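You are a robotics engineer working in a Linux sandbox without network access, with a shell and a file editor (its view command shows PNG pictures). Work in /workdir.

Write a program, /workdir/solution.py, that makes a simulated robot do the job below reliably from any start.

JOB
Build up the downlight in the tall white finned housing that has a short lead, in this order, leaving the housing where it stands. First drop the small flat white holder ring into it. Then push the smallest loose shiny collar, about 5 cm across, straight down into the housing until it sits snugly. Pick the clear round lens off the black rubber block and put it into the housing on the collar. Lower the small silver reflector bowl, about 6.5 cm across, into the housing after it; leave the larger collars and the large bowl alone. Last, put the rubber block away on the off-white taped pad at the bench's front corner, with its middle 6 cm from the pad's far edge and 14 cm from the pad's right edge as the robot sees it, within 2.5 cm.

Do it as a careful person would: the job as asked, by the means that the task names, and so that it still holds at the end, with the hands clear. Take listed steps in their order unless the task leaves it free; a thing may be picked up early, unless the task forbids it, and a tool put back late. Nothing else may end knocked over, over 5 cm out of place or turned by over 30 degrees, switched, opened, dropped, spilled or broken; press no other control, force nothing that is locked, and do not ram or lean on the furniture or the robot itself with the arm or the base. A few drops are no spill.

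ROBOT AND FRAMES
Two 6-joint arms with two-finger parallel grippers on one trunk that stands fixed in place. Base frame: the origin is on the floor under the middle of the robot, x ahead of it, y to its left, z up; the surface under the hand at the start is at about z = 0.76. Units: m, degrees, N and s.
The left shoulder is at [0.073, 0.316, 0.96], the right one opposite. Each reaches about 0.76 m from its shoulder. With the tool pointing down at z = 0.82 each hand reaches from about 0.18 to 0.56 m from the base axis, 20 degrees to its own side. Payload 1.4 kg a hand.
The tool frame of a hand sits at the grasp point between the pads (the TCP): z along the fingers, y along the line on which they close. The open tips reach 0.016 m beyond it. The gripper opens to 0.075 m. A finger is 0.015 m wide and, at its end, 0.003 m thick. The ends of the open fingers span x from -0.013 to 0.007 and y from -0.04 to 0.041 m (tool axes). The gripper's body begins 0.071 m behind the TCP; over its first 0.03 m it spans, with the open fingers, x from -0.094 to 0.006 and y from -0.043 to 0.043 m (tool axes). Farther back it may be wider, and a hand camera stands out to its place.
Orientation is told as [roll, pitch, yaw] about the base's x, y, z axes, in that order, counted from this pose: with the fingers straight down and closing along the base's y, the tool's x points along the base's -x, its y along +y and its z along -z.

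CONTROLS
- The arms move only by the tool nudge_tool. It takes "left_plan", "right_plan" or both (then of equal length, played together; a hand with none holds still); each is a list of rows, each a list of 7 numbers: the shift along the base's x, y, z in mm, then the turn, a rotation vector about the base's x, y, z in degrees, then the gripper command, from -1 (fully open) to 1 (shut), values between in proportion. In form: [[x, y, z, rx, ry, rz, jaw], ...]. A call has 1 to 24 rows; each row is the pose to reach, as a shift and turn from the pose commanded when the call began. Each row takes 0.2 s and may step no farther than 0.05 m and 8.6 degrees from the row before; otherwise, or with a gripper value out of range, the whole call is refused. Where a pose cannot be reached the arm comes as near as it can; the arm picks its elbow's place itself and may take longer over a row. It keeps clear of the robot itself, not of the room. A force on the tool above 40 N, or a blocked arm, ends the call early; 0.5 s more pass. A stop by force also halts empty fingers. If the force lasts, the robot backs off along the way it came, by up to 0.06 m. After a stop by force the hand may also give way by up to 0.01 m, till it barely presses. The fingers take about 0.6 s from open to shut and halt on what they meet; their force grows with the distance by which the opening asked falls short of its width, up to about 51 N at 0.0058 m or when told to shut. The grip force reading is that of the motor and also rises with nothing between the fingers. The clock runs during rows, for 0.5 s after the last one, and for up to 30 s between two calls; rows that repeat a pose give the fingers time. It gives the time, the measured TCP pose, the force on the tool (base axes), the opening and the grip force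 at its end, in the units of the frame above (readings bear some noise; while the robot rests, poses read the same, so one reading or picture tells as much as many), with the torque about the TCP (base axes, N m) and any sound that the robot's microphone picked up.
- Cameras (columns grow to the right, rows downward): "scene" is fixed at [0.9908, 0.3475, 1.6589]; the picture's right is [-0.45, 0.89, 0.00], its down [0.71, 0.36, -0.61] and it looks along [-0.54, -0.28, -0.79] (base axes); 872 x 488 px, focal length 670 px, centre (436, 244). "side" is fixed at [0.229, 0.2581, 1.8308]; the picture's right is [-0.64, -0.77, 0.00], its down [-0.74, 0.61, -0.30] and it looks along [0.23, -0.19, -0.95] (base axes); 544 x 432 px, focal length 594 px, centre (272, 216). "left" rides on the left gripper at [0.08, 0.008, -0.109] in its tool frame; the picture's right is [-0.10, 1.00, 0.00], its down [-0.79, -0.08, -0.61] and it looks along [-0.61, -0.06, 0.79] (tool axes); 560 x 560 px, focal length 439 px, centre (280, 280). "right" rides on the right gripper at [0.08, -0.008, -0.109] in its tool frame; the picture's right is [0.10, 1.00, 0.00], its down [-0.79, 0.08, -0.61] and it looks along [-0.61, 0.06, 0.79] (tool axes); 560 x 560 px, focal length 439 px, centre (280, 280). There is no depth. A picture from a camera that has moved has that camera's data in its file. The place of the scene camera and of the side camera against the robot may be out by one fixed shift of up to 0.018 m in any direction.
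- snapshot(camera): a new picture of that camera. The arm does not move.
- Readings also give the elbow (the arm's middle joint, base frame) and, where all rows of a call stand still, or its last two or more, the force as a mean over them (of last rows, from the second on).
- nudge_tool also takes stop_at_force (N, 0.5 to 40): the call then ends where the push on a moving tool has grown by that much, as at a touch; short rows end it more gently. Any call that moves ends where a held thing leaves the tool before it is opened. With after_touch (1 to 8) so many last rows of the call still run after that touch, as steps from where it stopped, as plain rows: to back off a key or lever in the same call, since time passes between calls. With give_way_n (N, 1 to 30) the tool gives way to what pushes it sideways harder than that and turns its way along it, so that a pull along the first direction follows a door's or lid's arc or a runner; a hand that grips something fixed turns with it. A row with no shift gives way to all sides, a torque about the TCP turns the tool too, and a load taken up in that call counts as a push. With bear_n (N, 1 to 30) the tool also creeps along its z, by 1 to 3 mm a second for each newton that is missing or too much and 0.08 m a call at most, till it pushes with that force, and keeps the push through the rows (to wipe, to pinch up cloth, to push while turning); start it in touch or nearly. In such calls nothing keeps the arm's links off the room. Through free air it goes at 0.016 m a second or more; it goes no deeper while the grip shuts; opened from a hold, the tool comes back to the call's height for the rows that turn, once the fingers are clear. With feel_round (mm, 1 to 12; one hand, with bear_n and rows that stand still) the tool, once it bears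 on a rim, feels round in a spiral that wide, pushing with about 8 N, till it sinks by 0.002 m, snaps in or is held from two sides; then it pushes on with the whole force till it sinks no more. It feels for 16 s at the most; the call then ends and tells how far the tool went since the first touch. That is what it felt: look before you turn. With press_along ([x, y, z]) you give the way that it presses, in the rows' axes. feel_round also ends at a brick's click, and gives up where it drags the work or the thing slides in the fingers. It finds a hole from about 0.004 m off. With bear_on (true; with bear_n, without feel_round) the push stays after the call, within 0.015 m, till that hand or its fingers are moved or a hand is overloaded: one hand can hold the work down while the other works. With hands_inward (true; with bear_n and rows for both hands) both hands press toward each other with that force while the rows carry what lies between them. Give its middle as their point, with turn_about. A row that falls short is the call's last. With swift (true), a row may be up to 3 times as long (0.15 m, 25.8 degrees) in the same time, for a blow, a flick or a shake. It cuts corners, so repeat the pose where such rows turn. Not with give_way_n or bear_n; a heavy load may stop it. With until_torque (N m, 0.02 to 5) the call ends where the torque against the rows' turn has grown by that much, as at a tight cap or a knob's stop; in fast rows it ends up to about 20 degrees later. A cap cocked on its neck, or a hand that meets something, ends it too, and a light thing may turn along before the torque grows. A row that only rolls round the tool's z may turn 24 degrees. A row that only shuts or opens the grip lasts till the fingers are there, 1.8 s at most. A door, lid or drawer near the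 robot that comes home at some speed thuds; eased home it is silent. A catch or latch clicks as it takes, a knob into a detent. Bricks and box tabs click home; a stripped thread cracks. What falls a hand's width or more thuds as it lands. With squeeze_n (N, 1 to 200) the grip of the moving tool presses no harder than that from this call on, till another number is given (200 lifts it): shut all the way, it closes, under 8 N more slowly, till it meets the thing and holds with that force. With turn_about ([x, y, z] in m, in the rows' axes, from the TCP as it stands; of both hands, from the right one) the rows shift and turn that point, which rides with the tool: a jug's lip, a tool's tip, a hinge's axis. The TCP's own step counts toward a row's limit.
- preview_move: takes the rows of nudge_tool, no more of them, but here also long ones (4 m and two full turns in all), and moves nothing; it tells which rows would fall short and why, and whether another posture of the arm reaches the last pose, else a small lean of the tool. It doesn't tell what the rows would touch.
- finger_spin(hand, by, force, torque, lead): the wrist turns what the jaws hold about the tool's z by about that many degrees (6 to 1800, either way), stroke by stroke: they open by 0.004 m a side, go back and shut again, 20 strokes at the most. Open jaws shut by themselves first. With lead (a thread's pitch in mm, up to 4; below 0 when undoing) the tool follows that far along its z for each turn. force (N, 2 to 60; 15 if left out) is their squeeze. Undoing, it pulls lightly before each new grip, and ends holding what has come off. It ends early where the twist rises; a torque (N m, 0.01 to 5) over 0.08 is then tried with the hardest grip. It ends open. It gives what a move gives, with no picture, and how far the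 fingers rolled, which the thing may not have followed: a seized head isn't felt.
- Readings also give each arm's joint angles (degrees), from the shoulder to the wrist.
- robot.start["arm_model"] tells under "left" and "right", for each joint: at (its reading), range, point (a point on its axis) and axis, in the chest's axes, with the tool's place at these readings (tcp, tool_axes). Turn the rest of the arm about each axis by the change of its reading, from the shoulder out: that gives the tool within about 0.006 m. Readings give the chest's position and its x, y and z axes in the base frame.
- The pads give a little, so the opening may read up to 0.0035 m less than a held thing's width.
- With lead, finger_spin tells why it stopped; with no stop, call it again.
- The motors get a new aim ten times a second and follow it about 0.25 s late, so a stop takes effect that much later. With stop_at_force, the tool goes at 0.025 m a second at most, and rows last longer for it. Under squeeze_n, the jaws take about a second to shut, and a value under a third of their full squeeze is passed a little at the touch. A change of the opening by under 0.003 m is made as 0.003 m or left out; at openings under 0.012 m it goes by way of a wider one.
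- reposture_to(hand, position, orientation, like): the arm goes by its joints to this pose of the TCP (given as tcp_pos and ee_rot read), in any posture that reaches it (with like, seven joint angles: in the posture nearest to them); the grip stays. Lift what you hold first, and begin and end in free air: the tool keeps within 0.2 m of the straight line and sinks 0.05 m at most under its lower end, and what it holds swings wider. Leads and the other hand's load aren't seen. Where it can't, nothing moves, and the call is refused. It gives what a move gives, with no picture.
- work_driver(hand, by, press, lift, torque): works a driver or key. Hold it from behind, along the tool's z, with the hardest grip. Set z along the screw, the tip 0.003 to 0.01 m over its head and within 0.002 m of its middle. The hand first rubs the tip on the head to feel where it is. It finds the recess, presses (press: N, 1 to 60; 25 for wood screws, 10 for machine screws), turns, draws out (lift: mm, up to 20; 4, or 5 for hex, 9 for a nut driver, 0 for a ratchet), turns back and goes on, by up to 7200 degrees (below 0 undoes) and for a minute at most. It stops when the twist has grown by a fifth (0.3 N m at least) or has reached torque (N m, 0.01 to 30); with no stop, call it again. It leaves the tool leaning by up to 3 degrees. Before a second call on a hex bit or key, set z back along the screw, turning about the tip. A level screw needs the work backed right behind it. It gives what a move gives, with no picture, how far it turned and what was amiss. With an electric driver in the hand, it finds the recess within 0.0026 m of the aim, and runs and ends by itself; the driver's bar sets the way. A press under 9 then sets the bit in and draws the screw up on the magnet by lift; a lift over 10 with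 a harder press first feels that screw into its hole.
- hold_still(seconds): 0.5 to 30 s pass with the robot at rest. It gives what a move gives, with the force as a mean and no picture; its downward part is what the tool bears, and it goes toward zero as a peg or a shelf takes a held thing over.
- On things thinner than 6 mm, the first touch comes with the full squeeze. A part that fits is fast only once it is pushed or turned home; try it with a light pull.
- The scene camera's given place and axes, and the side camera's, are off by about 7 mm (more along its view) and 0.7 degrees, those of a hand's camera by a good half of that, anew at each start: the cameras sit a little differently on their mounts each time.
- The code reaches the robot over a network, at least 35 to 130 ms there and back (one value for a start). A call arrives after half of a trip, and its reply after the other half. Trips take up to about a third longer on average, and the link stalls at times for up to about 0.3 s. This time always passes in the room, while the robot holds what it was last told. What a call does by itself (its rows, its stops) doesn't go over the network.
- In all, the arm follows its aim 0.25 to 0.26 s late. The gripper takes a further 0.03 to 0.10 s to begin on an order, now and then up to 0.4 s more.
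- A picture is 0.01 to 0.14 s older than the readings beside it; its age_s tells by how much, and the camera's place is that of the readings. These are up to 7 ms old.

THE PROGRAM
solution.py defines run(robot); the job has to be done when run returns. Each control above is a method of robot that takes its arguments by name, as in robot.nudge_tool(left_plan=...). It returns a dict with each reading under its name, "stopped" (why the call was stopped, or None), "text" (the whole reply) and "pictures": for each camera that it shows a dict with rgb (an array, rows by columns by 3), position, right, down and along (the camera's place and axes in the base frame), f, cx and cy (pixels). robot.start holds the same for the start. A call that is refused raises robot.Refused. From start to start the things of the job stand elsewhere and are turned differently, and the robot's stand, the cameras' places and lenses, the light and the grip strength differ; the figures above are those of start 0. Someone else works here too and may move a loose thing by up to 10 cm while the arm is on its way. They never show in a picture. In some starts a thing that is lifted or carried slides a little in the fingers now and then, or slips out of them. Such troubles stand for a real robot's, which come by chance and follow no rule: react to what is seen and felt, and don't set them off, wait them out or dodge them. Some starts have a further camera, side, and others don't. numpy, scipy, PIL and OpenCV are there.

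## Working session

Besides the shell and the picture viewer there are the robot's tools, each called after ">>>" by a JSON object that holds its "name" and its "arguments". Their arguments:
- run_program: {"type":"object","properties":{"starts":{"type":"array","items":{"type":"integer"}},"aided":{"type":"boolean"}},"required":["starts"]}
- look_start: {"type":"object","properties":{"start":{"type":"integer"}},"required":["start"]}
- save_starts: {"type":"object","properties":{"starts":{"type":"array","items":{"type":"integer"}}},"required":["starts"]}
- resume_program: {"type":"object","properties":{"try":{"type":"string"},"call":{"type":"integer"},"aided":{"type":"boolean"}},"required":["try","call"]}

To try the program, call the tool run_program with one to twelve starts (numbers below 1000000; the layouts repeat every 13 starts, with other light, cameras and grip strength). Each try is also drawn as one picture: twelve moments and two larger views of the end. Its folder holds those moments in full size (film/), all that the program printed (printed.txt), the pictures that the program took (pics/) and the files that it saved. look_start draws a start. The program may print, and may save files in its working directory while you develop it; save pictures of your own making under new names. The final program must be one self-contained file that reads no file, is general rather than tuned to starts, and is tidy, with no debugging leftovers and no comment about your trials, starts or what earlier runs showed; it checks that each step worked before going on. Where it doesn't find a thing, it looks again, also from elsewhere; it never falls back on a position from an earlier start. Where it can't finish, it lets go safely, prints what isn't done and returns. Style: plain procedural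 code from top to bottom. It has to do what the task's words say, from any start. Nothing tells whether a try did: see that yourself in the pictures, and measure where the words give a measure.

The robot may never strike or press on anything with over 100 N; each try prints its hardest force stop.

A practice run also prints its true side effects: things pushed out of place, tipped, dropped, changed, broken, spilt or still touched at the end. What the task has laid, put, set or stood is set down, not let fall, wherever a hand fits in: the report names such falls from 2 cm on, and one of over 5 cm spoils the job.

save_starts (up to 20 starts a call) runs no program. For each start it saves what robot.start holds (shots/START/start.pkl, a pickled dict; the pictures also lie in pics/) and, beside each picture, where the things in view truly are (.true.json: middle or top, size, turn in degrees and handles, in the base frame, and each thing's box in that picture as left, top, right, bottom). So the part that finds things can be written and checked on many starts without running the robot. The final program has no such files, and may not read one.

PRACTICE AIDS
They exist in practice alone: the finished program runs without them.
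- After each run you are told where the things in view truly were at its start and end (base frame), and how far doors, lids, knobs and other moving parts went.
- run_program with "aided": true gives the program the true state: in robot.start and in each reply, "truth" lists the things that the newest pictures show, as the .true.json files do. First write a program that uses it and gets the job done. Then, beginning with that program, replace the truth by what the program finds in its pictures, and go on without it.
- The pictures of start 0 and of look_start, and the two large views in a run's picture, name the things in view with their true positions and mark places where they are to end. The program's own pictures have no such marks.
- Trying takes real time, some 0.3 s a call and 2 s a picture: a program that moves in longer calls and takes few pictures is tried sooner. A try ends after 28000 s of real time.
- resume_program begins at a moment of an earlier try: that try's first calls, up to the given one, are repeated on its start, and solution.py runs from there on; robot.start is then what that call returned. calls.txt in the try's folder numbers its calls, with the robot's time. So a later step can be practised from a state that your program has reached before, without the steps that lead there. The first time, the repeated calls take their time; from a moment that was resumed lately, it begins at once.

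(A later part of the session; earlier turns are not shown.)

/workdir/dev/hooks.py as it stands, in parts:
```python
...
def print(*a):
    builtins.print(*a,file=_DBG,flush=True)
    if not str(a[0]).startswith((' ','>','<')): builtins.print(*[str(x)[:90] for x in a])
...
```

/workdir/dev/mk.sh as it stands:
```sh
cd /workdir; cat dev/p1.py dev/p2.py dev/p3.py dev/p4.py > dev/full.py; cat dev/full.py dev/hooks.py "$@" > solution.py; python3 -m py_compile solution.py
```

View /tmp/m.png

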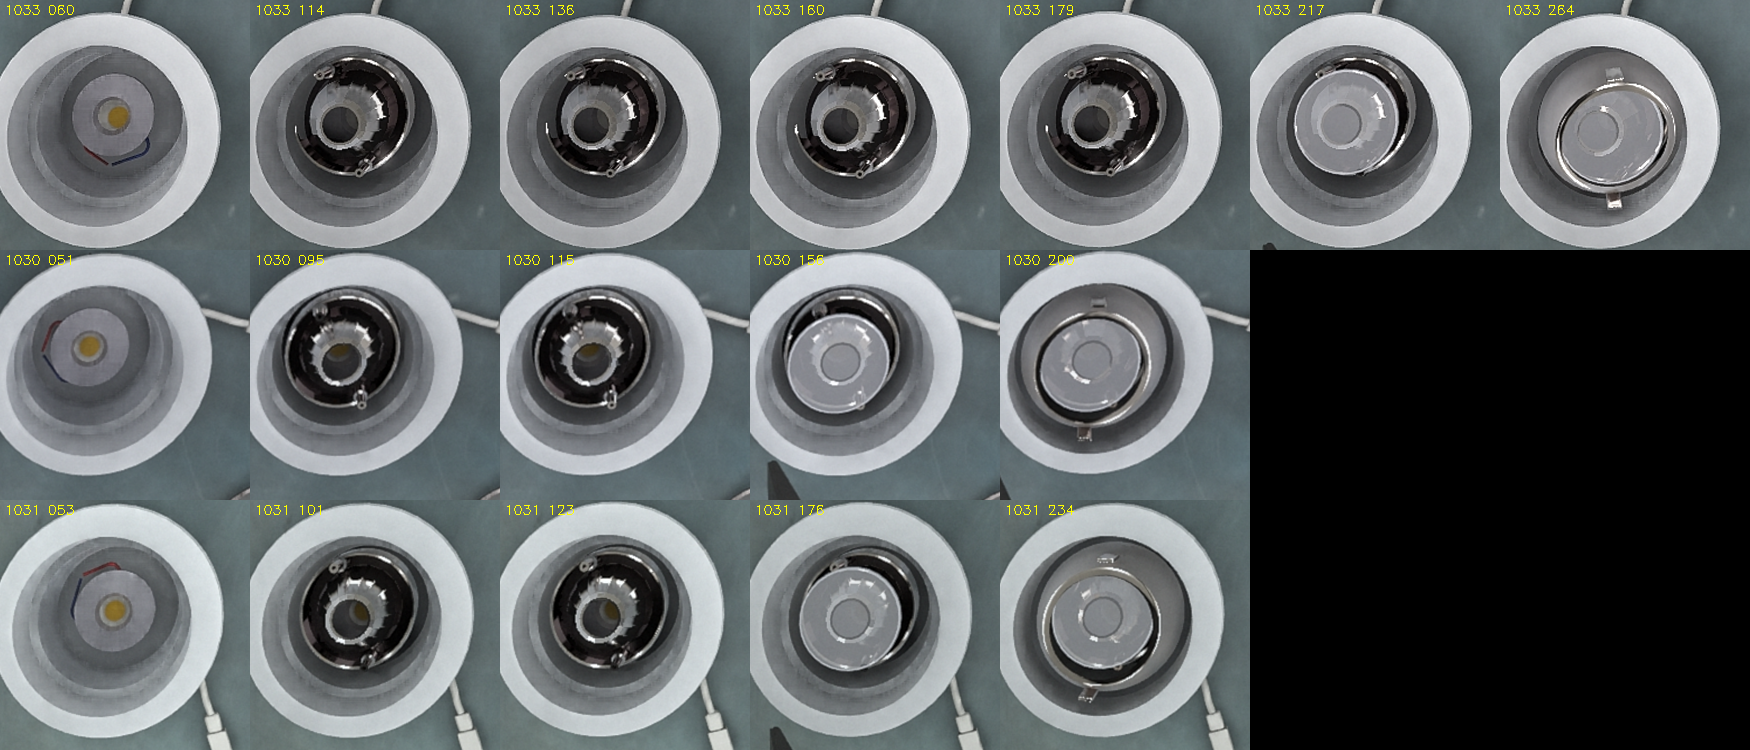

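```bash
cd /workdir; python3 - <<'E'
import cv2,numpy as np
d='runs/089_start1033/pics/'
ims=[cv2.imread(d+f'{n}_left.png') for n in (235,241,243,245,247,249,264)]
ims.append(cv2.imread('runs/089_start1031/pics/234_left.png'))
cv2.imwrite('/tmp/m.png',np.vstack([np.hstack(ims[:4]),np.hstack(ims[4:])]))
E
ls runs/089_start1033/film
```

```text
00_0s.png
01_8s.png
02_25s.png
03_49s.png
04_71s.png
05_90s.png
06_113s.png
07_128s.png
08_155s.png
09_195s.png
10_211s.png
11_237s.png
```

View /tmp/m.png

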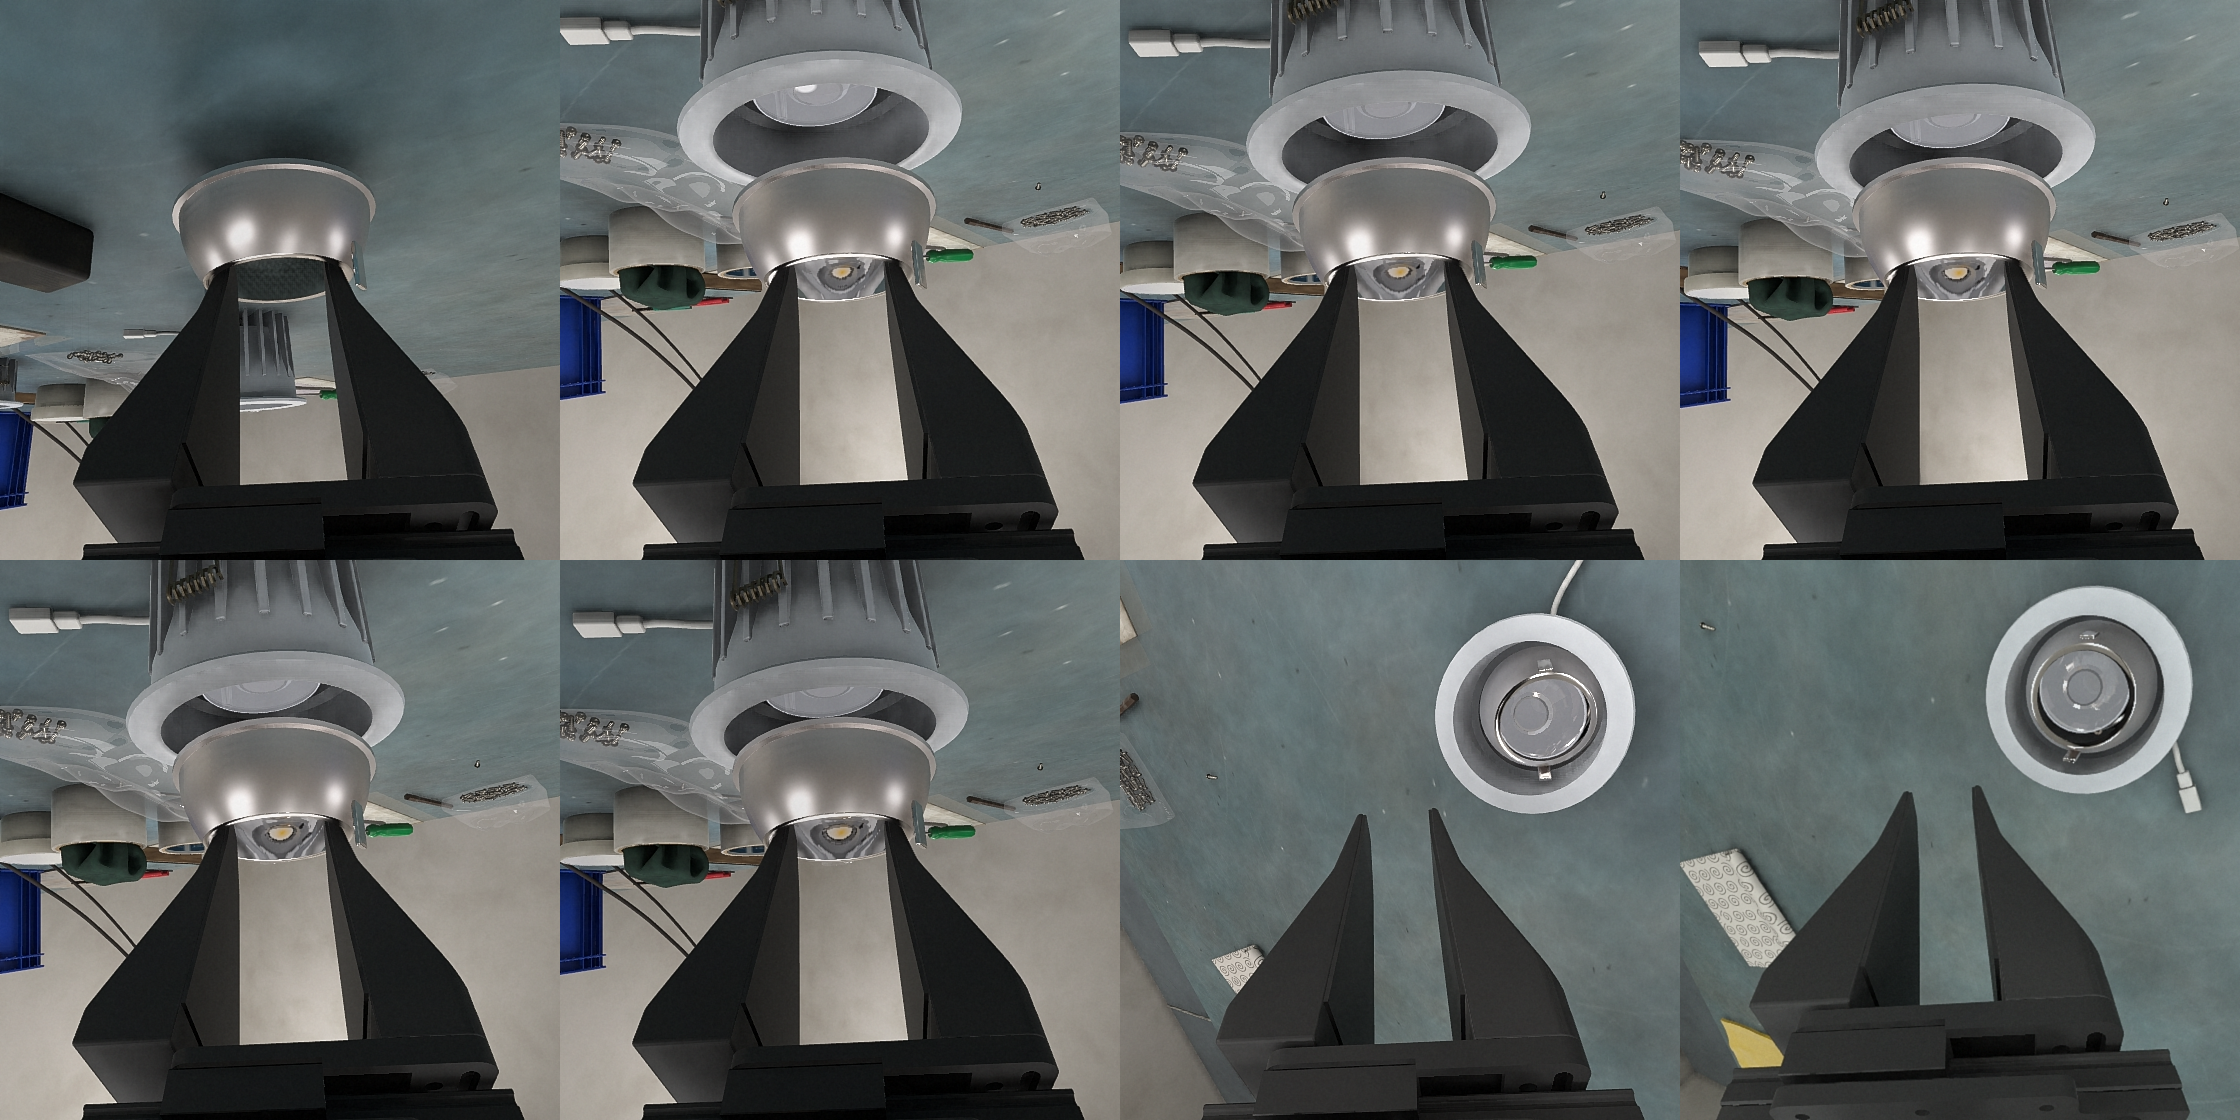

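```bash
cd /workdir; cat dev/hooks.py; cat dev/cs.sh dev/sm.sh; sh dev/mk.sh
```

```text
# ======== development hooks
import pickle, time as _time, traceback
np.set_printoptions(precision=1,suppress=True,linewidth=200)
LOG=[]; _R={}
import builtins
_DBG=open('dbg.txt','w')
def print(*a):
    builtins.print(*a,file=_DBG,flush=True)
    if not str(a[0]).startswith((' ','>','<')): builtins.print(*[str(x)[:90] for x in a])
NM=dict(housing='downlight housing',ring='holder ring',collar='reflector collar',lens='lens',reflector='reflector',block='rubber block')
_as_view=as_view
def as_view(picture):
    v=_as_view(picture); v['jpg']=cv2.imencode('.png',np.asarray(picture['rgb'],'u1'))[1]; v['id']=_R['n']=_R.get('n',0)+1; return v
def _logged(fn):
    f0=globals()[fn]
    def g(view,name,guess,*a,**k):
        f=f0(view,name,guess,*a,**k)
        import sys; who=sys._getframe(1).f_code.co_name.replace('measure_inside','look_inside')
        t=_R.get('T',{}).get(NM[name]); e=''
        if t and t.get('foot_top_z'): e=(f['top']-np.r_[t['centre'][:2],t['foot_top_z'][0]+THINGS[name]['height']])*1e3
        print(f'   [{len(LOG)}] {who} {name}',f['top']*1e3,'d',(f['top']-guess)*1e3,'tilt',f['tilt'][:2],'yaw %.0f'%f['yaw'] if name=='block' else '','q %.2f'%f['quality'],'err',e)
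        LOG.append(dict(tag=who+' '+name,name=name,fn=fn,found=dict(f),args=(guess,*a),kw=k,truth=_R.get('T'),call=_R['calls'],view={k:(np.packbits(v) if k=='free' else v) for k,v in view.items() if k not in('grey','slopes')}))
        return f
    globals()[fn]=g
_logged('measure_standing'); _logged('measure_held')
_drive=drive
def _state(arm,tag):
    T=_R.get('T',{}); h=T.get(NM['housing']); n=_R.get('part'); t=T.get(NM.get(n)); s=''
    if h: s+=' H %s t%s'%(np.array(h['centre'])*1e3,h.get('tilt'))
    if h and t: s+=' %s-H %s bot %.0f t%s'%(n[:3],(np.array(t['centre'])-h['centre'])[:2]*1e3,t['foot_top_z'][0]*1e3,t.get('tilt'))
    print('      .',_R['calls'],tag,'tip',tip_pose(arm)[0]*1e3,'F',reading(arm,'wrist_force'),'gap %.1f/%.0f'%(reading(arm,'finger_gap')*1e3,reading(arm,'gripper_force')),s.replace('. ',' ').replace('.]',']'))
def drive(arm,aim):
    import sys; who=sys._getframe(2).f_code.co_name+'<'+sys._getframe(3).f_code.co_name
    if arm['load']: _R['part']=arm['load']['name']
    try: _drive(arm,aim)
    finally: _state(arm,who)
_set_gap=set_gap
def set_gap(arm,gap,**k):
    _set_gap(arm,gap,**k); _state(arm,'gap>%.1f'%(gap*1e3))
def _wrap(fn,after=None):
    f=globals()[fn]
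    def g(*a,**k):
        arm=a[0] if 'side' in a[0] else a[0]['left']
        print(f"> {fn} {[x for x in a[1:] if isinstance(x,(str,int,float))]} t={arm['reply']['time']} call={_R['calls']}")
        try: r=f(*a,**k)
        except Exception as e:
            print('< raised',fn,repr(e)); raise
        if after: after(arm,a,r)
        return r
    globals()[fn]=g
def _tip(arm,a,r): print('<  tip',tip_pose(arm)[0]*1e3,'gap',reading(arm,'finger_gap')*1e3,'F',reading(arm,'wrist_force'),r if r is None or isinstance(r,(bool,np.bool_)) else (r['off']*1e3,r['tilt']) if isinstance(r,dict) else r*1e3)
for _f in ('locate','take','put_in','let_go','set_down','build_in','put_block_away','line_up','sink_loose','sink_close','centre_ring','centre_collar'): _wrap(_f)
for _f in ('press_collar','look_inside','touch_down','calibrate_mount'): _wrap(_f,_tip)
_release=release
def release(arm,gap):
    load=arm['load']; print('  release',load['name'],'top',load_top(arm)*1e3,'off',tip_pose(arm)[1]@load['offset']*1e3); _truth(arm,load['name']); _release(arm,gap); _truth(arm,load['name'])
def _truth(arm,n):
    if 'truth' in arm['reply']:
        T={x['name']:x for x in arm['reply']['truth']}
        print('  TRUE',[(k,t['centre'],t.get('tilt'),t.get('foot_top_z')) for k in (n,'housing') for t in [T.get(NM[k])] if t])
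_bg=block_and_goal
def block_and_goal(views):
    r=_bg(views); print('  block/goal',[None if x is None else x*1e3 for x in r]); return r
class _Count:
    def __init__(s,r): s.r=r
    def __getattr__(s,k):
        a=getattr(s.r,k)
        if k in ('start','Refused'): return a
        def g(**kw):
            _R['calls']+=1; _R['pics']+=k=='snapshot'; o=a(**kw)
            if 'truth' in o: _R['T']={x['name']:x for x in o['truth']}
            if o['stopped']: print('  STOPPED',k,o['stopped'],o['text'][-200:].replace('\n',' | ') if 0 else '')
            for l in o['text'].split('\n'):
                if 'sound' in l.lower() or 'click' in l or 'thud' in l: print('  SOUND',l[:150])
            if kw.get('bear_n'): print('  bear',o['left_tcp_pos'],o['left_wrist_force'],o['stopped'],[l for l in o['text'].split('\n') if not l.startswith(('left','right','chest','time','truth'))])
            return o
        return g
_run=run
def run(robot):
    _R.update(calls=0,pics=0); t=_time.time()
    try: _run(_Count(robot))
    finally:
        pickle.dump(LOG,open('log.pkl','wb'))
        print('calls',_R['calls'],'pics',_R['pics'],'real %.0f s'%(_time.time()-t),'cpu %.0f'%_time.process_time())
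# compact trace: cs.sh run start from to
awk -v p="$3" -v q="$4" 'index($0,p){c=1} c&&q!=""&&index($0,q){exit} c{print}' /workdir/runs/$(printf %03d $1)_start$2/dbg.txt | grep -v "<travel\|<rise\|rise<\|^> line_up\|TRUE" | sed 's/^ *//; s/  */ /g; s/\[ /[/g; s/ H \[[0-9 -]*\] t0//; s/ err .*//; s/ gap \([0-9.]*\/\)/ \1/; s/ F \[[^]]*\]//; s/confirm housing/rim/' | cut -c1-${W:-130}
# one line a start: how each part came to lie
for d in /workdir/runs/$(printf %03d $1)_start*; do echo "$(basename $d) $(for p in ring collar lens reflector; do grep -A6 "release $p" $d/dbg.txt | grep -B3 -m1 'XXXX' ; grep -B1 -A3 "release $p" $d/dbg.txt | grep -o "TRUE \[('$p[^)]*), ('housing', [^]]*\]" | tail -2 | python3 -c "
import sys,re
o=[]
for l in sys.stdin:
    n=[float(x) for x in re.findall(r'-?\d+\.?\d*',l)]
    o.append('(%.0f,%.0f z%.0f t%d)'%((n[0]-n[6])*1e3,(n[1]-n[7])*1e3,n[4]*1e3,n[3]))
print('$p'[:3],'>'.join(o),end=' ')"; done) pokes $(grep -c '> sink_close' $d/dbg.txt)"; done
```

>>> {"name": "run_program", "arguments": {"starts": [1033,1028], "aided": true}}

```text
start 1033: the program ran to its end; ended at 194 s after 229 calls; force stops 0; side effects: none; picture: runs/090_start1033/film.png
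truly, at the start (base frame, m): holder ring middle [0.515, 0.127, 0.762], turned 3.0 degrees; downlight housing middle [0.593, 0.011, 0.794], turned -10.0 degrees; reflector collar middle [0.41, -0.06, 0.774], turned -90.0 degrees; first housing mouth top [0.593, 0.011, 0.775], turned -2.0 degrees; lens middle [0.39, 0.04, 0.785], turned -90.0 degrees; reflector middle [0.43, 0.14, 0.776], turned -90.0 degrees; rubber block middle [0.39, 0.04, 0.772], turned -90.0 degrees; taped work pad top [0.384, -0.282, 0.762], turned -90.0 degrees; large reflector collar middle [0.418, 0.602, 0.78], turned -22.0 degrees; right torque collar middle [0.375, -0.405, 0.971], turned to 60.0 degrees (shut 0.0, open 200.0); tissue paper middle [0.36, 0.256, 0.762], its own corners [[0.351, 0.253, 0.764], [0.356, 0.247, 0.76], [0.369, 0.258, 0.76], [0.363, 0.265, 0.76]], 100% lying open; tissue paper middle [0.313, -0.315, 0.762], its own corners [[0.274, -0.296, 0.762], [0.295, -0.355, 0.762], [0.353, -0.333, 0.762], [0.332, -0.275, 0.762]], 100% lying open; electric screwdriver middle [0.376, -0.405, 1.085], turned -60.0 degrees; right driver bit middle [0.374, -0.405, 0.917], turned to -0.0 degrees (shut 0.0, open 360.0); right start lever middle [0.388, -0.426, 1.057], turned to -0.0 degrees (shut 0.0, open 4.0); large reflector collar middle [0.562, 0.483, 0.78], turned -28.0 degrees
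truly, at the end (base frame, m): holder ring middle [0.592, 0.011, 0.778], turned -9.0 degrees; downlight housing middle [0.593, 0.01, 0.794], turned -10.0 degrees; reflector collar middle [0.594, 0.01, 0.79], turned -76.0 degrees; first housing mouth top [0.593, 0.01, 0.775], turned -2.0 degrees; lens middle [0.596, 0.011, 0.805], turned -121.0 degrees; reflector middle [0.593, 0.01, 0.812], turned -97.0 degrees; rubber block middle [0.457, -0.304, 0.774], turned -90.0 degrees; taped work pad top [0.384, -0.282, 0.762], turned -90.0 degrees; electric screwdriver middle [0.376, -0.405, 1.085], turned -60.0 degrees; right torque collar middle [0.375, -0.405, 0.971], turned to 60.0 degrees (shut 0.0, open 200.0); right start lever middle [0.388, -0.426, 1.057], turned to -0.0 degrees (shut 0.0, open 4.0); right driver bit middle [0.374, -0.405, 0.917], turned to -0.0 degrees (shut 0.0, open 360.0); tissue paper middle [0.36, 0.256, 0.762], its own corners [[0.351, 0.253, 0.764], [0.356, 0.247, 0.76], [0.369, 0.258, 0.76], [0.363, 0.265, 0.76]], 100% lying open; tissue paper middle [0.313, -0.315, 0.762], its own corners [[0.274, -0.296, 0.762], [0.295, -0.355, 0.762], [0.353, -0.333, 0.762], [0.332, -0.275, 0.762]], 100% lying open; large reflector collar middle [0.418, 0.602, 0.78], turned -22.0 degrees
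truly, parts that move: right torque collar turns from 0 (shut) to 200 (open) degrees: 60 at the start, 60 to 60 on the way, 60 at the end; right driver bit turns from 0 (shut) to 360 (open) degrees: -0 at the start, -0 to -0 on the way, -0 at the end; right start lever turns from 0 (shut) to 4 (open) degrees: -0 at the start, -0 to -0 on the way, -0 at the end; first housing left screw turns from 1800 (shut) to 0 (open) degrees: -0 at the start, -0 to -0 on the way, -0 at the end
done
calls 229 pics 70 real 298 s cpu 20

start 1028: the program ran to its end; ended at 250 s after 264 calls; force stops 0; side effects: none; picture: runs/090_start1028/film.png
truly, at the start (base frame, m): holder ring middle [0.569, 0.35, 0.762], turned 107.0 degrees; downlight housing middle [0.547, 0.088, 0.794], turned -76.0 degrees; reflector collar middle [0.36, 0.04, 0.774], turned -90.0 degrees; first housing mouth top [0.547, 0.088, 0.775], turned -68.0 degrees; lens middle [0.34, 0.14, 0.785], turned -90.0 degrees; reflector middle [0.38, 0.24, 0.776], turned -90.0 degrees; rubber block middle [0.34, 0.14, 0.772], turned -90.0 degrees; taped work pad top [0.334, -0.182, 0.762], turned -90.0 degrees; right torque collar middle [0.325, -0.305, 0.971], turned to 60.0 degrees (shut 0.0, open 200.0); electric screwdriver middle [0.326, -0.305, 1.085], turned -60.0 degrees; right driver bit middle [0.324, -0.305, 0.917], turned to -0.0 degrees (shut 0.0, open 360.0); right start lever middle [0.338, -0.326, 1.057], turned to -0.0 degrees (shut 0.0, open 4.0); tissue paper middle [0.264, -0.215, 0.762], its own corners [[0.224, -0.196, 0.762], [0.245, -0.255, 0.762], [0.303, -0.233, 0.762], [0.282, -0.175, 0.762]], 100% lying open; tissue paper middle [0.31, 0.356, 0.762], its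 own corners [[0.301, 0.353, 0.764], [0.306, 0.347, 0.76], [0.319, 0.358, 0.76], [0.313, 0.365, 0.76]], 100% lying open; small downlight housing middle [0.491, -0.169, 0.783], turned -90.0 degrees; large reflector collar middle [0.368, 0.702, 0.78], turned -22.0 degrees
truly, at the end (base frame, m): holder ring middle [0.548, 0.087, 0.778], turned 97.0 degrees; downlight housing middle [0.547, 0.088, 0.794], turned -75.0 degrees; reflector collar middle [0.548, 0.087, 0.79], turned -72.0 degrees; first housing mouth top [0.547, 0.088, 0.775], turned -67.0 degrees; reflector middle [0.548, 0.088, 0.812], turned -103.0 degrees; rubber block middle [0.404, -0.2, 0.774], turned -145.0 degrees; taped work pad top [0.334, -0.182, 0.762], turned -90.0 degrees; electric screwdriver middle [0.326, -0.305, 1.085], turned -60.0 degrees; right start lever middle [0.338, -0.326, 1.057], turned to -0.0 degrees (shut 0.0, open 4.0); right torque collar middle [0.325, -0.305, 0.971], turned to 60.0 degrees (shut 0.0, open 200.0); right driver bit middle [0.324, -0.305, 0.917], turned to -0.0 degrees (shut 0.0, open 360.0); tissue paper middle [0.264, -0.215, 0.762], its own corners [[0.224, -0.196, 0.762], [0.245, -0.255, 0.762], [0.303, -0.233, 0.762], [0.282, -0.175, 0.762]], 100% lying open; tissue paper middle [0.31, 0.356, 0.762], its own corners [[0.301, 0.353, 0.764], [0.306, 0.347, 0.76], [0.319, 0.358, 0.76], [0.313, 0.365, 0.76]], 100% lying open; small downlight housing middle [0.491, -0.169, 0.783], turned -90.0 degrees; tape roll middle [0.449, -0.369, 0.786], turned -90.0 degrees
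truly, parts that move: right torque collar turns from 0 (shut) to 200 (open) degrees: 60 at the start, 60 to 60 on the way, 60 at the end; right driver bit turns from 0 (shut) to 360 (open) degrees: -0 at the start, -0 to -0 on the way, -0 at the end; right start lever turns from 0 (shut) to 4 (open) degrees: -0 at the start, -0 to -0 on the way, -0 at the end; first housing left screw turns from 1800 (shut) to 0 (open) degrees: -0 at the start, -0 to -0 on the way, -0 at the end
ring: stopped (left hand): the held thing left the tool; the commanded pose is now the mea
done
calls 264 pics 77 real 366 s cpu 21
```

```bash
cd /workdir; cat > dev/peek.py <<'E'
def run(robot):
    s = robot.start
    o = robot.snapshot(camera="scene")
    print("tcp", s["left_tcp_pos"], s["left_ee_rot"], "F", s["left_wrist_force"], "gap", s["left_finger_gap"])
    for t in o["truth"]:
        if t["name"] in ("reflector", "downlight housing", "lens", "reflector collar"):
            print(t["name"], t["centre"], t.get("tilt"), t.get("foot_top_z"))
    robot.snapshot(camera="left")
E
cp dev/peek.py solution.py
```

```text
(no output)
```

>>> {"name": "resume_program", "arguments": {"try": "089_start1033", "call": 229, "aided": true}}

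```text
start 1033: the program ran to its end; ended at 188 s after 2 calls; force stops 0; side effects: reflector is still touched; picture: runs/091_start1033/film.png
truly, at the start (base frame, m): holder ring middle [0.515, 0.127, 0.762], turned 3.0 degrees; downlight housing middle [0.593, 0.011, 0.794], turned -10.0 degrees; reflector collar middle [0.41, -0.06, 0.774], turned -90.0 degrees; first housing mouth top [0.593, 0.011, 0.775], turned -2.0 degrees; lens middle [0.39, 0.04, 0.785], turned -90.0 degrees; reflector middle [0.43, 0.14, 0.776], turned -90.0 degrees; rubber block middle [0.39, 0.04, 0.772], turned -90.0 degrees; taped work pad top [0.384, -0.282, 0.762], turned -90.0 degrees; large reflector collar middle [0.418, 0.602, 0.78], turned -22.0 degrees; right torque collar middle [0.375, -0.405, 0.971], turned to 60.0 degrees (shut 0.0, open 200.0); tissue paper middle [0.36, 0.256, 0.762], its own corners [[0.351, 0.253, 0.764], [0.356, 0.247, 0.76], [0.369, 0.258, 0.76], [0.363, 0.265, 0.76]], 100% lying open; tissue paper middle [0.313, -0.315, 0.762], its own corners [[0.274, -0.296, 0.762], [0.295, -0.355, 0.762], [0.353, -0.333, 0.762], [0.332, -0.275, 0.762]], 100% lying open; electric screwdriver middle [0.376, -0.405, 1.085], turned -60.0 degrees; right driver bit middle [0.374, -0.405, 0.917], turned to -0.0 degrees (shut 0.0, open 360.0); right start lever middle [0.388, -0.426, 1.057], turned to -0.0 degrees (shut 0.0, open 4.0); large reflector collar middle [0.562, 0.483, 0.78], turned -28.0 degrees
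truly, at the end (base frame, m): holder ring middle [0.595, 0.009, 0.778], turned -10.0 degrees; downlight housing middle [0.593, 0.011, 0.794], turned -11.0 degrees; reflector collar middle [0.597, 0.007, 0.79], turned -77.0 degrees; first housing mouth top [0.593, 0.011, 0.775], turned -3.0 degrees; reflector middle [0.592, 0.01, 0.817], turned -96.0 degrees; rubber block middle [0.39, 0.04, 0.772], turned -90.0 degrees; taped work pad top [0.384, -0.282, 0.762], turned -90.0 degrees; downlight lead middle [0.581, -0.038, 0.764]; lead connector middle [0.558, -0.069, 0.763], turned -40.0 degrees; screw middle [0.615, -0.163, 0.762], turned 106.0 degrees; screw middle [0.59, -0.165, 0.762], turned 105.0 degrees; screw middle [0.607, -0.163, 0.762], turned -78.0 degrees; screw middle [0.598, -0.167, 0.762], turned 100.0 degrees; screw middle [0.598, -0.166, 0.766], turned -80.0 degrees; screw middle [0.608, -0.167, 0.766], turned -58.0 degrees; screw middle [0.578, -0.169, 0.762], turned 98.0 degrees
truly, parts that move: right torque collar turns from 0 (shut) to 200 (open) degrees: 60 at the start, 60 to 60 on the way, 60 at the end; right driver bit turns from 0 (shut) to 360 (open) degrees: -0 at the start, -0 to -0 on the way, -0 at the end; right start lever turns from 0 (shut) to 4 (open) degrees: -0 at the start, -0 to -0 on the way, -0 at the end
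tcp [0.5872, 0.0064, 0.8394] [-2.0, -35.4, -28.1] F [-13.0, 6.6, 0.3] gap 0.0307
downlight housing [0.593, 0.011, 0.794] 0 [0.76, 0.828]
reflector collar [0.597, 0.007, 0.79] 0 [0.776, 0.804]
lens [0.596, 0.007, 0.805] 0 [0.804, 0.807]
reflector [0.592, 0.01, 0.817] 0 [0.8, 0.833]
```

>>> {"name": "resume_program", "arguments": {"try": "089_start1033", "call": 232, "aided": true}}

```text
start 1033: the program ran to its end; ended at 190 s after 2 calls; force stops 0; side effects: reflector is still touched; picture: runs/092_start1033/film.png
truly, at the start (base frame, m): holder ring middle [0.515, 0.127, 0.762], turned 3.0 degrees; downlight housing middle [0.593, 0.011, 0.794], turned -10.0 degrees; reflector collar middle [0.41, -0.06, 0.774], turned -90.0 degrees; first housing mouth top [0.593, 0.011, 0.775], turned -2.0 degrees; lens middle [0.39, 0.04, 0.785], turned -90.0 degrees; reflector middle [0.43, 0.14, 0.776], turned -90.0 degrees; rubber block middle [0.39, 0.04, 0.772], turned -90.0 degrees; taped work pad top [0.384, -0.282, 0.762], turned -90.0 degrees; large reflector collar middle [0.418, 0.602, 0.78], turned -22.0 degrees; right torque collar middle [0.375, -0.405, 0.971], turned to 60.0 degrees (shut 0.0, open 200.0); tissue paper middle [0.36, 0.256, 0.762], its own corners [[0.351, 0.253, 0.764], [0.356, 0.247, 0.76], [0.369, 0.258, 0.76], [0.363, 0.265, 0.76]], 100% lying open; tissue paper middle [0.313, -0.315, 0.762], its own corners [[0.274, -0.296, 0.762], [0.295, -0.355, 0.762], [0.353, -0.333, 0.762], [0.332, -0.275, 0.762]], 100% lying open; electric screwdriver middle [0.376, -0.405, 1.085], turned -60.0 degrees; right driver bit middle [0.374, -0.405, 0.917], turned to -0.0 degrees (shut 0.0, open 360.0); right start lever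 middle [0.388, -0.426, 1.057], turned to -0.0 degrees (shut 0.0, open 4.0); large reflector collar middle [0.562, 0.483, 0.78], turned -28.0 degrees
truly, at the end (base frame, m): downlight housing middle [0.593, 0.011, 0.794], turned -10.0 degrees; reflector collar middle [0.597, 0.007, 0.79], turned -77.0 degrees; first housing mouth top [0.593, 0.011, 0.775], turned -2.0 degrees; reflector middle [0.592, 0.01, 0.817], turned -96.0 degrees; rubber block middle [0.39, 0.04, 0.772], turned -90.0 degrees; taped work pad top [0.384, -0.282, 0.762], turned -90.0 degrees; downlight lead middle [0.581, -0.038, 0.764]; lead connector middle [0.558, -0.069, 0.763], turned -40.0 degrees; screw middle [0.615, -0.163, 0.762], turned 106.0 degrees; screw middle [0.59, -0.165, 0.762], turned 105.0 degrees; screw middle [0.607, -0.163, 0.762], turned -78.0 degrees; screw middle [0.598, -0.167, 0.762], turned 100.0 degrees; screw middle [0.598, -0.166, 0.766], turned -80.0 degrees; screw middle [0.608, -0.167, 0.766], turned -58.0 degrees; screw middle [0.578, -0.169, 0.762], turned 98.0 degrees; screw middle [0.588, -0.17, 0.764], turned -65.0 degrees
truly, parts that move: right torque collar turns from 0 (shut) to 200 (open) degrees: 60 at the start, 60 to 60 on the way, 60 at the end; right driver bit turns from 0 (shut) to 360 (open) degrees: -0 at the start, -0 to -0 on the way, -0 at the end; right start lever turns from 0 (shut) to 4 (open) degrees: -0 at the start, -0 to -0 on the way, -0 at the end
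tcp [0.5875, 0.0057, 0.8406] [-1.9, -35.5, -28.2] F [7.7, -5.1, 0.8] gap 0.0307
downlight housing [0.593, 0.011, 0.794] 0 [0.76, 0.828]
reflector collar [0.597, 0.007, 0.79] 0 [0.776, 0.804]
reflector [0.592, 0.01, 0.817] 0 [0.8, 0.833]
```

>>> {"name": "resume_program", "arguments": {"try": "089_start1033", "call": 233, "aided": true}}

```text
start 1033: the program ran to its end; ended at 192 s after 2 calls; force stops 0; side effects: none; picture: runs/093_start1033/film.png
truly, at the start (base frame, m): holder ring middle [0.515, 0.127, 0.762], turned 3.0 degrees; downlight housing middle [0.593, 0.011, 0.794], turned -10.0 degrees; reflector collar middle [0.41, -0.06, 0.774], turned -90.0 degrees; first housing mouth top [0.593, 0.011, 0.775], turned -2.0 degrees; lens middle [0.39, 0.04, 0.785], turned -90.0 degrees; reflector middle [0.43, 0.14, 0.776], turned -90.0 degrees; rubber block middle [0.39, 0.04, 0.772], turned -90.0 degrees; taped work pad top [0.384, -0.282, 0.762], turned -90.0 degrees; large reflector collar middle [0.418, 0.602, 0.78], turned -22.0 degrees; right torque collar middle [0.375, -0.405, 0.971], turned to 60.0 degrees (shut 0.0, open 200.0); tissue paper middle [0.36, 0.256, 0.762], its own corners [[0.351, 0.253, 0.764], [0.356, 0.247, 0.76], [0.369, 0.258, 0.76], [0.363, 0.265, 0.76]], 100% lying open; tissue paper middle [0.313, -0.315, 0.762], its own corners [[0.274, -0.296, 0.762], [0.295, -0.355, 0.762], [0.353, -0.333, 0.762], [0.332, -0.275, 0.762]], 100% lying open; electric screwdriver middle [0.376, -0.405, 1.085], turned -60.0 degrees; right driver bit middle [0.374, -0.405, 0.917], turned to -0.0 degrees (shut 0.0, open 360.0); right start lever middle [0.388, -0.426, 1.057], turned to -0.0 degrees (shut 0.0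, open 4.0); large reflector collar middle [0.562, 0.483, 0.78], turned -28.0 degrees
truly, at the end (base frame, m): downlight housing middle [0.593, 0.011, 0.794], turned -11.0 degrees; reflector collar middle [0.595, 0.011, 0.79], turned -77.0 degrees; first housing mouth top [0.593, 0.011, 0.775], turned -3.0 degrees; lens middle [0.591, 0.012, 0.805], turned -120.0 degrees; reflector middle [0.59, 0.013, 0.802], turned -101.0 degrees; rubber block middle [0.39, 0.04, 0.772], turned -90.0 degrees; taped work pad top [0.384, -0.282, 0.762], turned -90.0 degrees; downlight lead middle [0.581, -0.038, 0.764]; lead connector middle [0.558, -0.069, 0.763], turned -40.0 degrees; screw middle [0.615, -0.163, 0.762], turned 106.0 degrees; screw middle [0.59, -0.165, 0.762], turned 105.0 degrees; screw middle [0.607, -0.163, 0.762], turned -78.0 degrees; screw middle [0.598, -0.167, 0.762], turned 100.0 degrees; screw middle [0.598, -0.166, 0.766], turned -80.0 degrees; screw middle [0.608, -0.167, 0.766], turned -58.0 degrees; screw middle [0.578, -0.169, 0.762], turned 98.0 degrees
truly, parts that move: right torque collar turns from 0 (shut) to 200 (open) degrees: 60 at the start, 60 to 60 on the way, 60 at the end; right driver bit turns from 0 (shut) to 360 (open) degrees: -0 at the start, -0 to -0 on the way, -0 at the end; right start lever turns from 0 (shut) to 4 (open) degrees: -0 at the start, -0 to -0 on the way, -0 at the end
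tcp [0.5873, 0.0058, 0.8402] [-1.8, -35.5, -28.2] F [0.4, -1.1, 0.1] gap 0.0209
downlight housing [0.593, 0.011, 0.794] 0 [0.76, 0.828]
reflector collar [0.595, 0.011, 0.79] 0 [0.776, 0.804]
reflector [0.59, 0.013, 0.802] 21 [0.77, 0.834]
```

```bash
cd /workdir; W=170 sh dev/cs.sh 90 1033 "> sink_close" "> put_block"; W=170 sh dev/cs.sh 90 1028 "> sink_close" "> put_block"; sed -n 175,420p runs/089_start1028/calls.txt | awk '{printf "%s:%s ", $1, substr($4,1,2)}' | cut -c1-1500
```

```text
> sink_close [] t=139.5 call=168
. 169 trim<sink_close tip [588.3 4.6 853.8] 29.3/0 ref-H [-1 0] bot 823 t10
. 170 trim<sink_close tip [586.4 5.8 851.5] 29.3/0 ref-H [-3 1] bot 821 t9
. 171 trim<sink_close tip [586.7 5.5 838.1] 29.3/0 ref-H [-3 1] bot 808 t9
. 172 move<sink_close tip [590.6 5.4 832.1] 29.3/0 ref-H [0 -1] bot 809 t0
. 173 trim<sink_close tip [590.4 4.3 823.2] 29.6/0 ref-H [-1 0] bot 800 t0
> touch_down [np.float64(0.8129535512213045)] t=143.9 call=173
. 174 trim<touch_down tip [590.4 4.5 820.7] 29.6/0 ref-H [-1 0] bot 798 t0
. 175 trim<touch_down tip [589.8 3. 818.7] 29.6/0 ref-H [0 0] bot 796 t0
. 176 trim<touch_down tip [590.2 4. 818.6] 29.6/0 ref-H [0 0] bot 796 t0
. 177 trim<touch_down tip [590.3 4. 818.1] 29.6/0 ref-H [0 0] bot 795 t0
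. 178 touch_down<g tip [590.4 4.1 819.1] 29.6/0 ref-H [0 0] bot 795 t0
< tip [590.4 4.1 819.1] gap 29.6 None
release reflector top [587.8 5.2 828.6] off [-2.6 1.1 9.4]
. 179 gap>20.0 tip [590.5 4.2 819. ] 19.7/0 ref-H [0 0] bot 795 t0
> look_inside ['reflector'] t=150.2 call=180
[59] look_inside housing [595. 7.5 840.8] d [7.6 2.7 5.5] tilt [0.2 0. ] q 0.94
[60] look_inside reflector [594.9 7.3 834.3] d [-0.1 -0.2 0.5] tilt [-0.3 0.7] q 0.60
< tip [613. 13. 931.3] gap 19.7 [-0.1 -0.2 0. ]
> sink_close [] t=191.4 call=205
. 206 trim<sink_close tip [545.4 86.8 843. ] 30.9/0 ref-H [0 1] bot 819 t11
. 207 trim<sink_close tip [543.6 88.5 841.9] 30.9/0 ref-H [-2 2] bot 819 t10
. 208 trim<sink_close tip [543.4 87.7 829.5] 30.9/0 ref-H [-2 2] bot 807 t10
. 209 move<sink_close tip [545.2 85.5 823.5] 30.9/0 ref-H [0 0] bot 807 t1
. 210 trim<sink_close tip [546.1 86.2 814.2] 31.0/0 ref-H [1 0] bot 798 t1
> touch_down [np.float64(0.8043846761044919)] t=196.2 call=210
. 211 trim<touch_down tip [546.4 86.5 813.9] 31.0/0 ref-H [1 0] bot 798 t1
. 212 trim<touch_down tip [546.1 85.9 812.2] 31.0/0 ref-H [1 0] bot 796 t1
. 213 trim<touch_down tip [546. 85.9 811.1] 31.0/0 ref-H [1 0] bot 795 t1
. 214 trim<touch_down tip [546.1 86.1 811.1] 31.0/0 ref-H [1 0] bot 795 t1
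. 215 trim<touch_down tip [546.1 85.9 811. ] 31.0/0 ref-H [1 0] bot 795 t1
. 216 touch_down<g tip [546.6 86.6 811.9] 31.0/0 ref-H [1 0] bot 795 t1
< tip [546.6 86.6 811.9] gap 31.0 None
release reflector top [546.2 86.3 824.5] off [-0.4 -0.3 12.6]
. 217 gap>20.0 tip [546.3 86.1 811.7] 20.2/0 ref-H [1 0] bot 795 t1
> look_inside ['reflector'] t=203.8 call=218
. 220 travel<look_at tip [568.5 89.3 899.6] 20.2/0 ref-H [1 0] bot 795 t1
[71] look_inside housing [548.6 85.2 832.9] d [2.6 -0.6 2.9] tilt [-0.1 -0.6] q 0.94
[72] look_inside reflector [549.2 85.4 826.5] d [0.5 0.2 0.6] tilt [0.1 -0.2] q 0.48
< tip [587.8 88.7 915.3] gap 20.2 [0.5 0.2 0. ]
175:re 176:re 177:sn 178:re 179:sn 180:re 181:sn 182:re 183:re 184:re 185:re 186:re 187:re 188:re 189:re 190:re 191:re 192:re 193:sn 194:re 195:sn 196:re 197:re 198:re 199:re 200:re 201:re 202:re 203:re 204:re 205:re 206:re 207:sn 208:re 209:sn 210:re 211:sn 212:re 213:sn 214:re 215:re 216:re 217:re 218:re 219:re 220:re 221:re 222:re 223:re 224:re 225:sn 226:re 227:sn 228:re 229:sn 230:re 231:sn 232:re 233:re 234:re 235:re 236:re 237:re 238:re 239:re 240:re 241:re 242:re 243:sn 244:re 245:sn 246:re 247:sn 248:re 249:sn 250:re 251:re 252:re 253:re 254:re 255:re 256:re 257:re 258:re 259:re 260:re 261:sn 262:re 263:sn 264:re 265:sn 266:re 267:re 268:re 269:re 270:re 271:re 272:re 273:re 274:re 275:ho 276:re 277:re 278:re 279:re 280:re 281:re 282:re 283:re 284:re 285:re 286:re 287:re 288:re 289:re 290:re 291:re 292:re 293:re 294:re 295:re 296:nu 297:re 298:nu 299:re 300:re 301:sn 302:sn 303:sn 304:re 305:re 306:sn 307:nu 308:re 309:re 310:sn 311:nu 312:re 313:sn 314:re 315:nu 316:nu 317:re 318:nu 319:re 320:sn 321:re 322:re 323:re 324:re 325:re 326:sn 327:re 328:sn 329:re 330:re 331:re 332:re 333:re 334:re 335:re 336:re 337:re 338:re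 339:re 340:sn 341:re 342:sn 343:re 344:sn 345:re 346:sn 347:re 348:re 349:re 350:re 351:re 352:re 353:re 354:re 355:re 356:re 357:re 358:re 359:sn 360:re 361:sn 362:re 363:sn 364:re 365:re 366:re 367:re 368:re 369:re 370:re 371:re 372:re 373:re 374:re 375:sn 376:re 377:sn 378:re 379:sn 380:re 381:sn 382:re 383:sn 384:re 385:sn 386:re 387:re 388:re 38
```

```bash
cd /workdir; ls -lt --time-style=+%d-%H:%M dev | awk '{print $6,$7,$5}' | head -90 | column -c 200; grep -l "> centre_collar" runs/*/dbg.txt | wc -l
```

```text
5bash: column: command not found
```

```bash
cd /workdir; for f in $(grep -l "> centre_collar" runs/*/dbg.txt); do echo $f $(awk '/> centre_collar/{c=1;first=""} c&&/col-H/{match($0,/col-H \[[^]]*\] bot [0-9]* t[0-9]*/); s=substr($0,RSTART+6,RLENGTH-6); if(first=="")first=s; last=s} c&&/> look_inside/{c=0; printf " | %s => %s", first,last}' $f | sed 's/  */ /g; s/\[ /[/g'); done
```

```text
runs/043_start20/dbg.txt | [5 -2] bot 775 t4 => [1 -1] bot 775 t4
runs/063_start109/dbg.txt | [-7 1] bot 776 t4 => [3 0] bot 776 t4
runs/063_start124/dbg.txt | [-2 4] bot 776 t0 => [-2 4] bot 776 t0 | [-2 4] bot 776 t0 => [-2 4] bot 776 t0
runs/084_start169/dbg.txt | [-3 6] bot 775 t4 => [-2 6] bot 775 t4 | [-2 6] bot 775 t4 => [-1 5] bot 775 t4
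runs/084_start174/dbg.txt | [-6 0] bot 776 t0 => [-6 0] bot 776 t0 | [-6 0] bot 776 t0 => [-6 0] bot 776 t0
```

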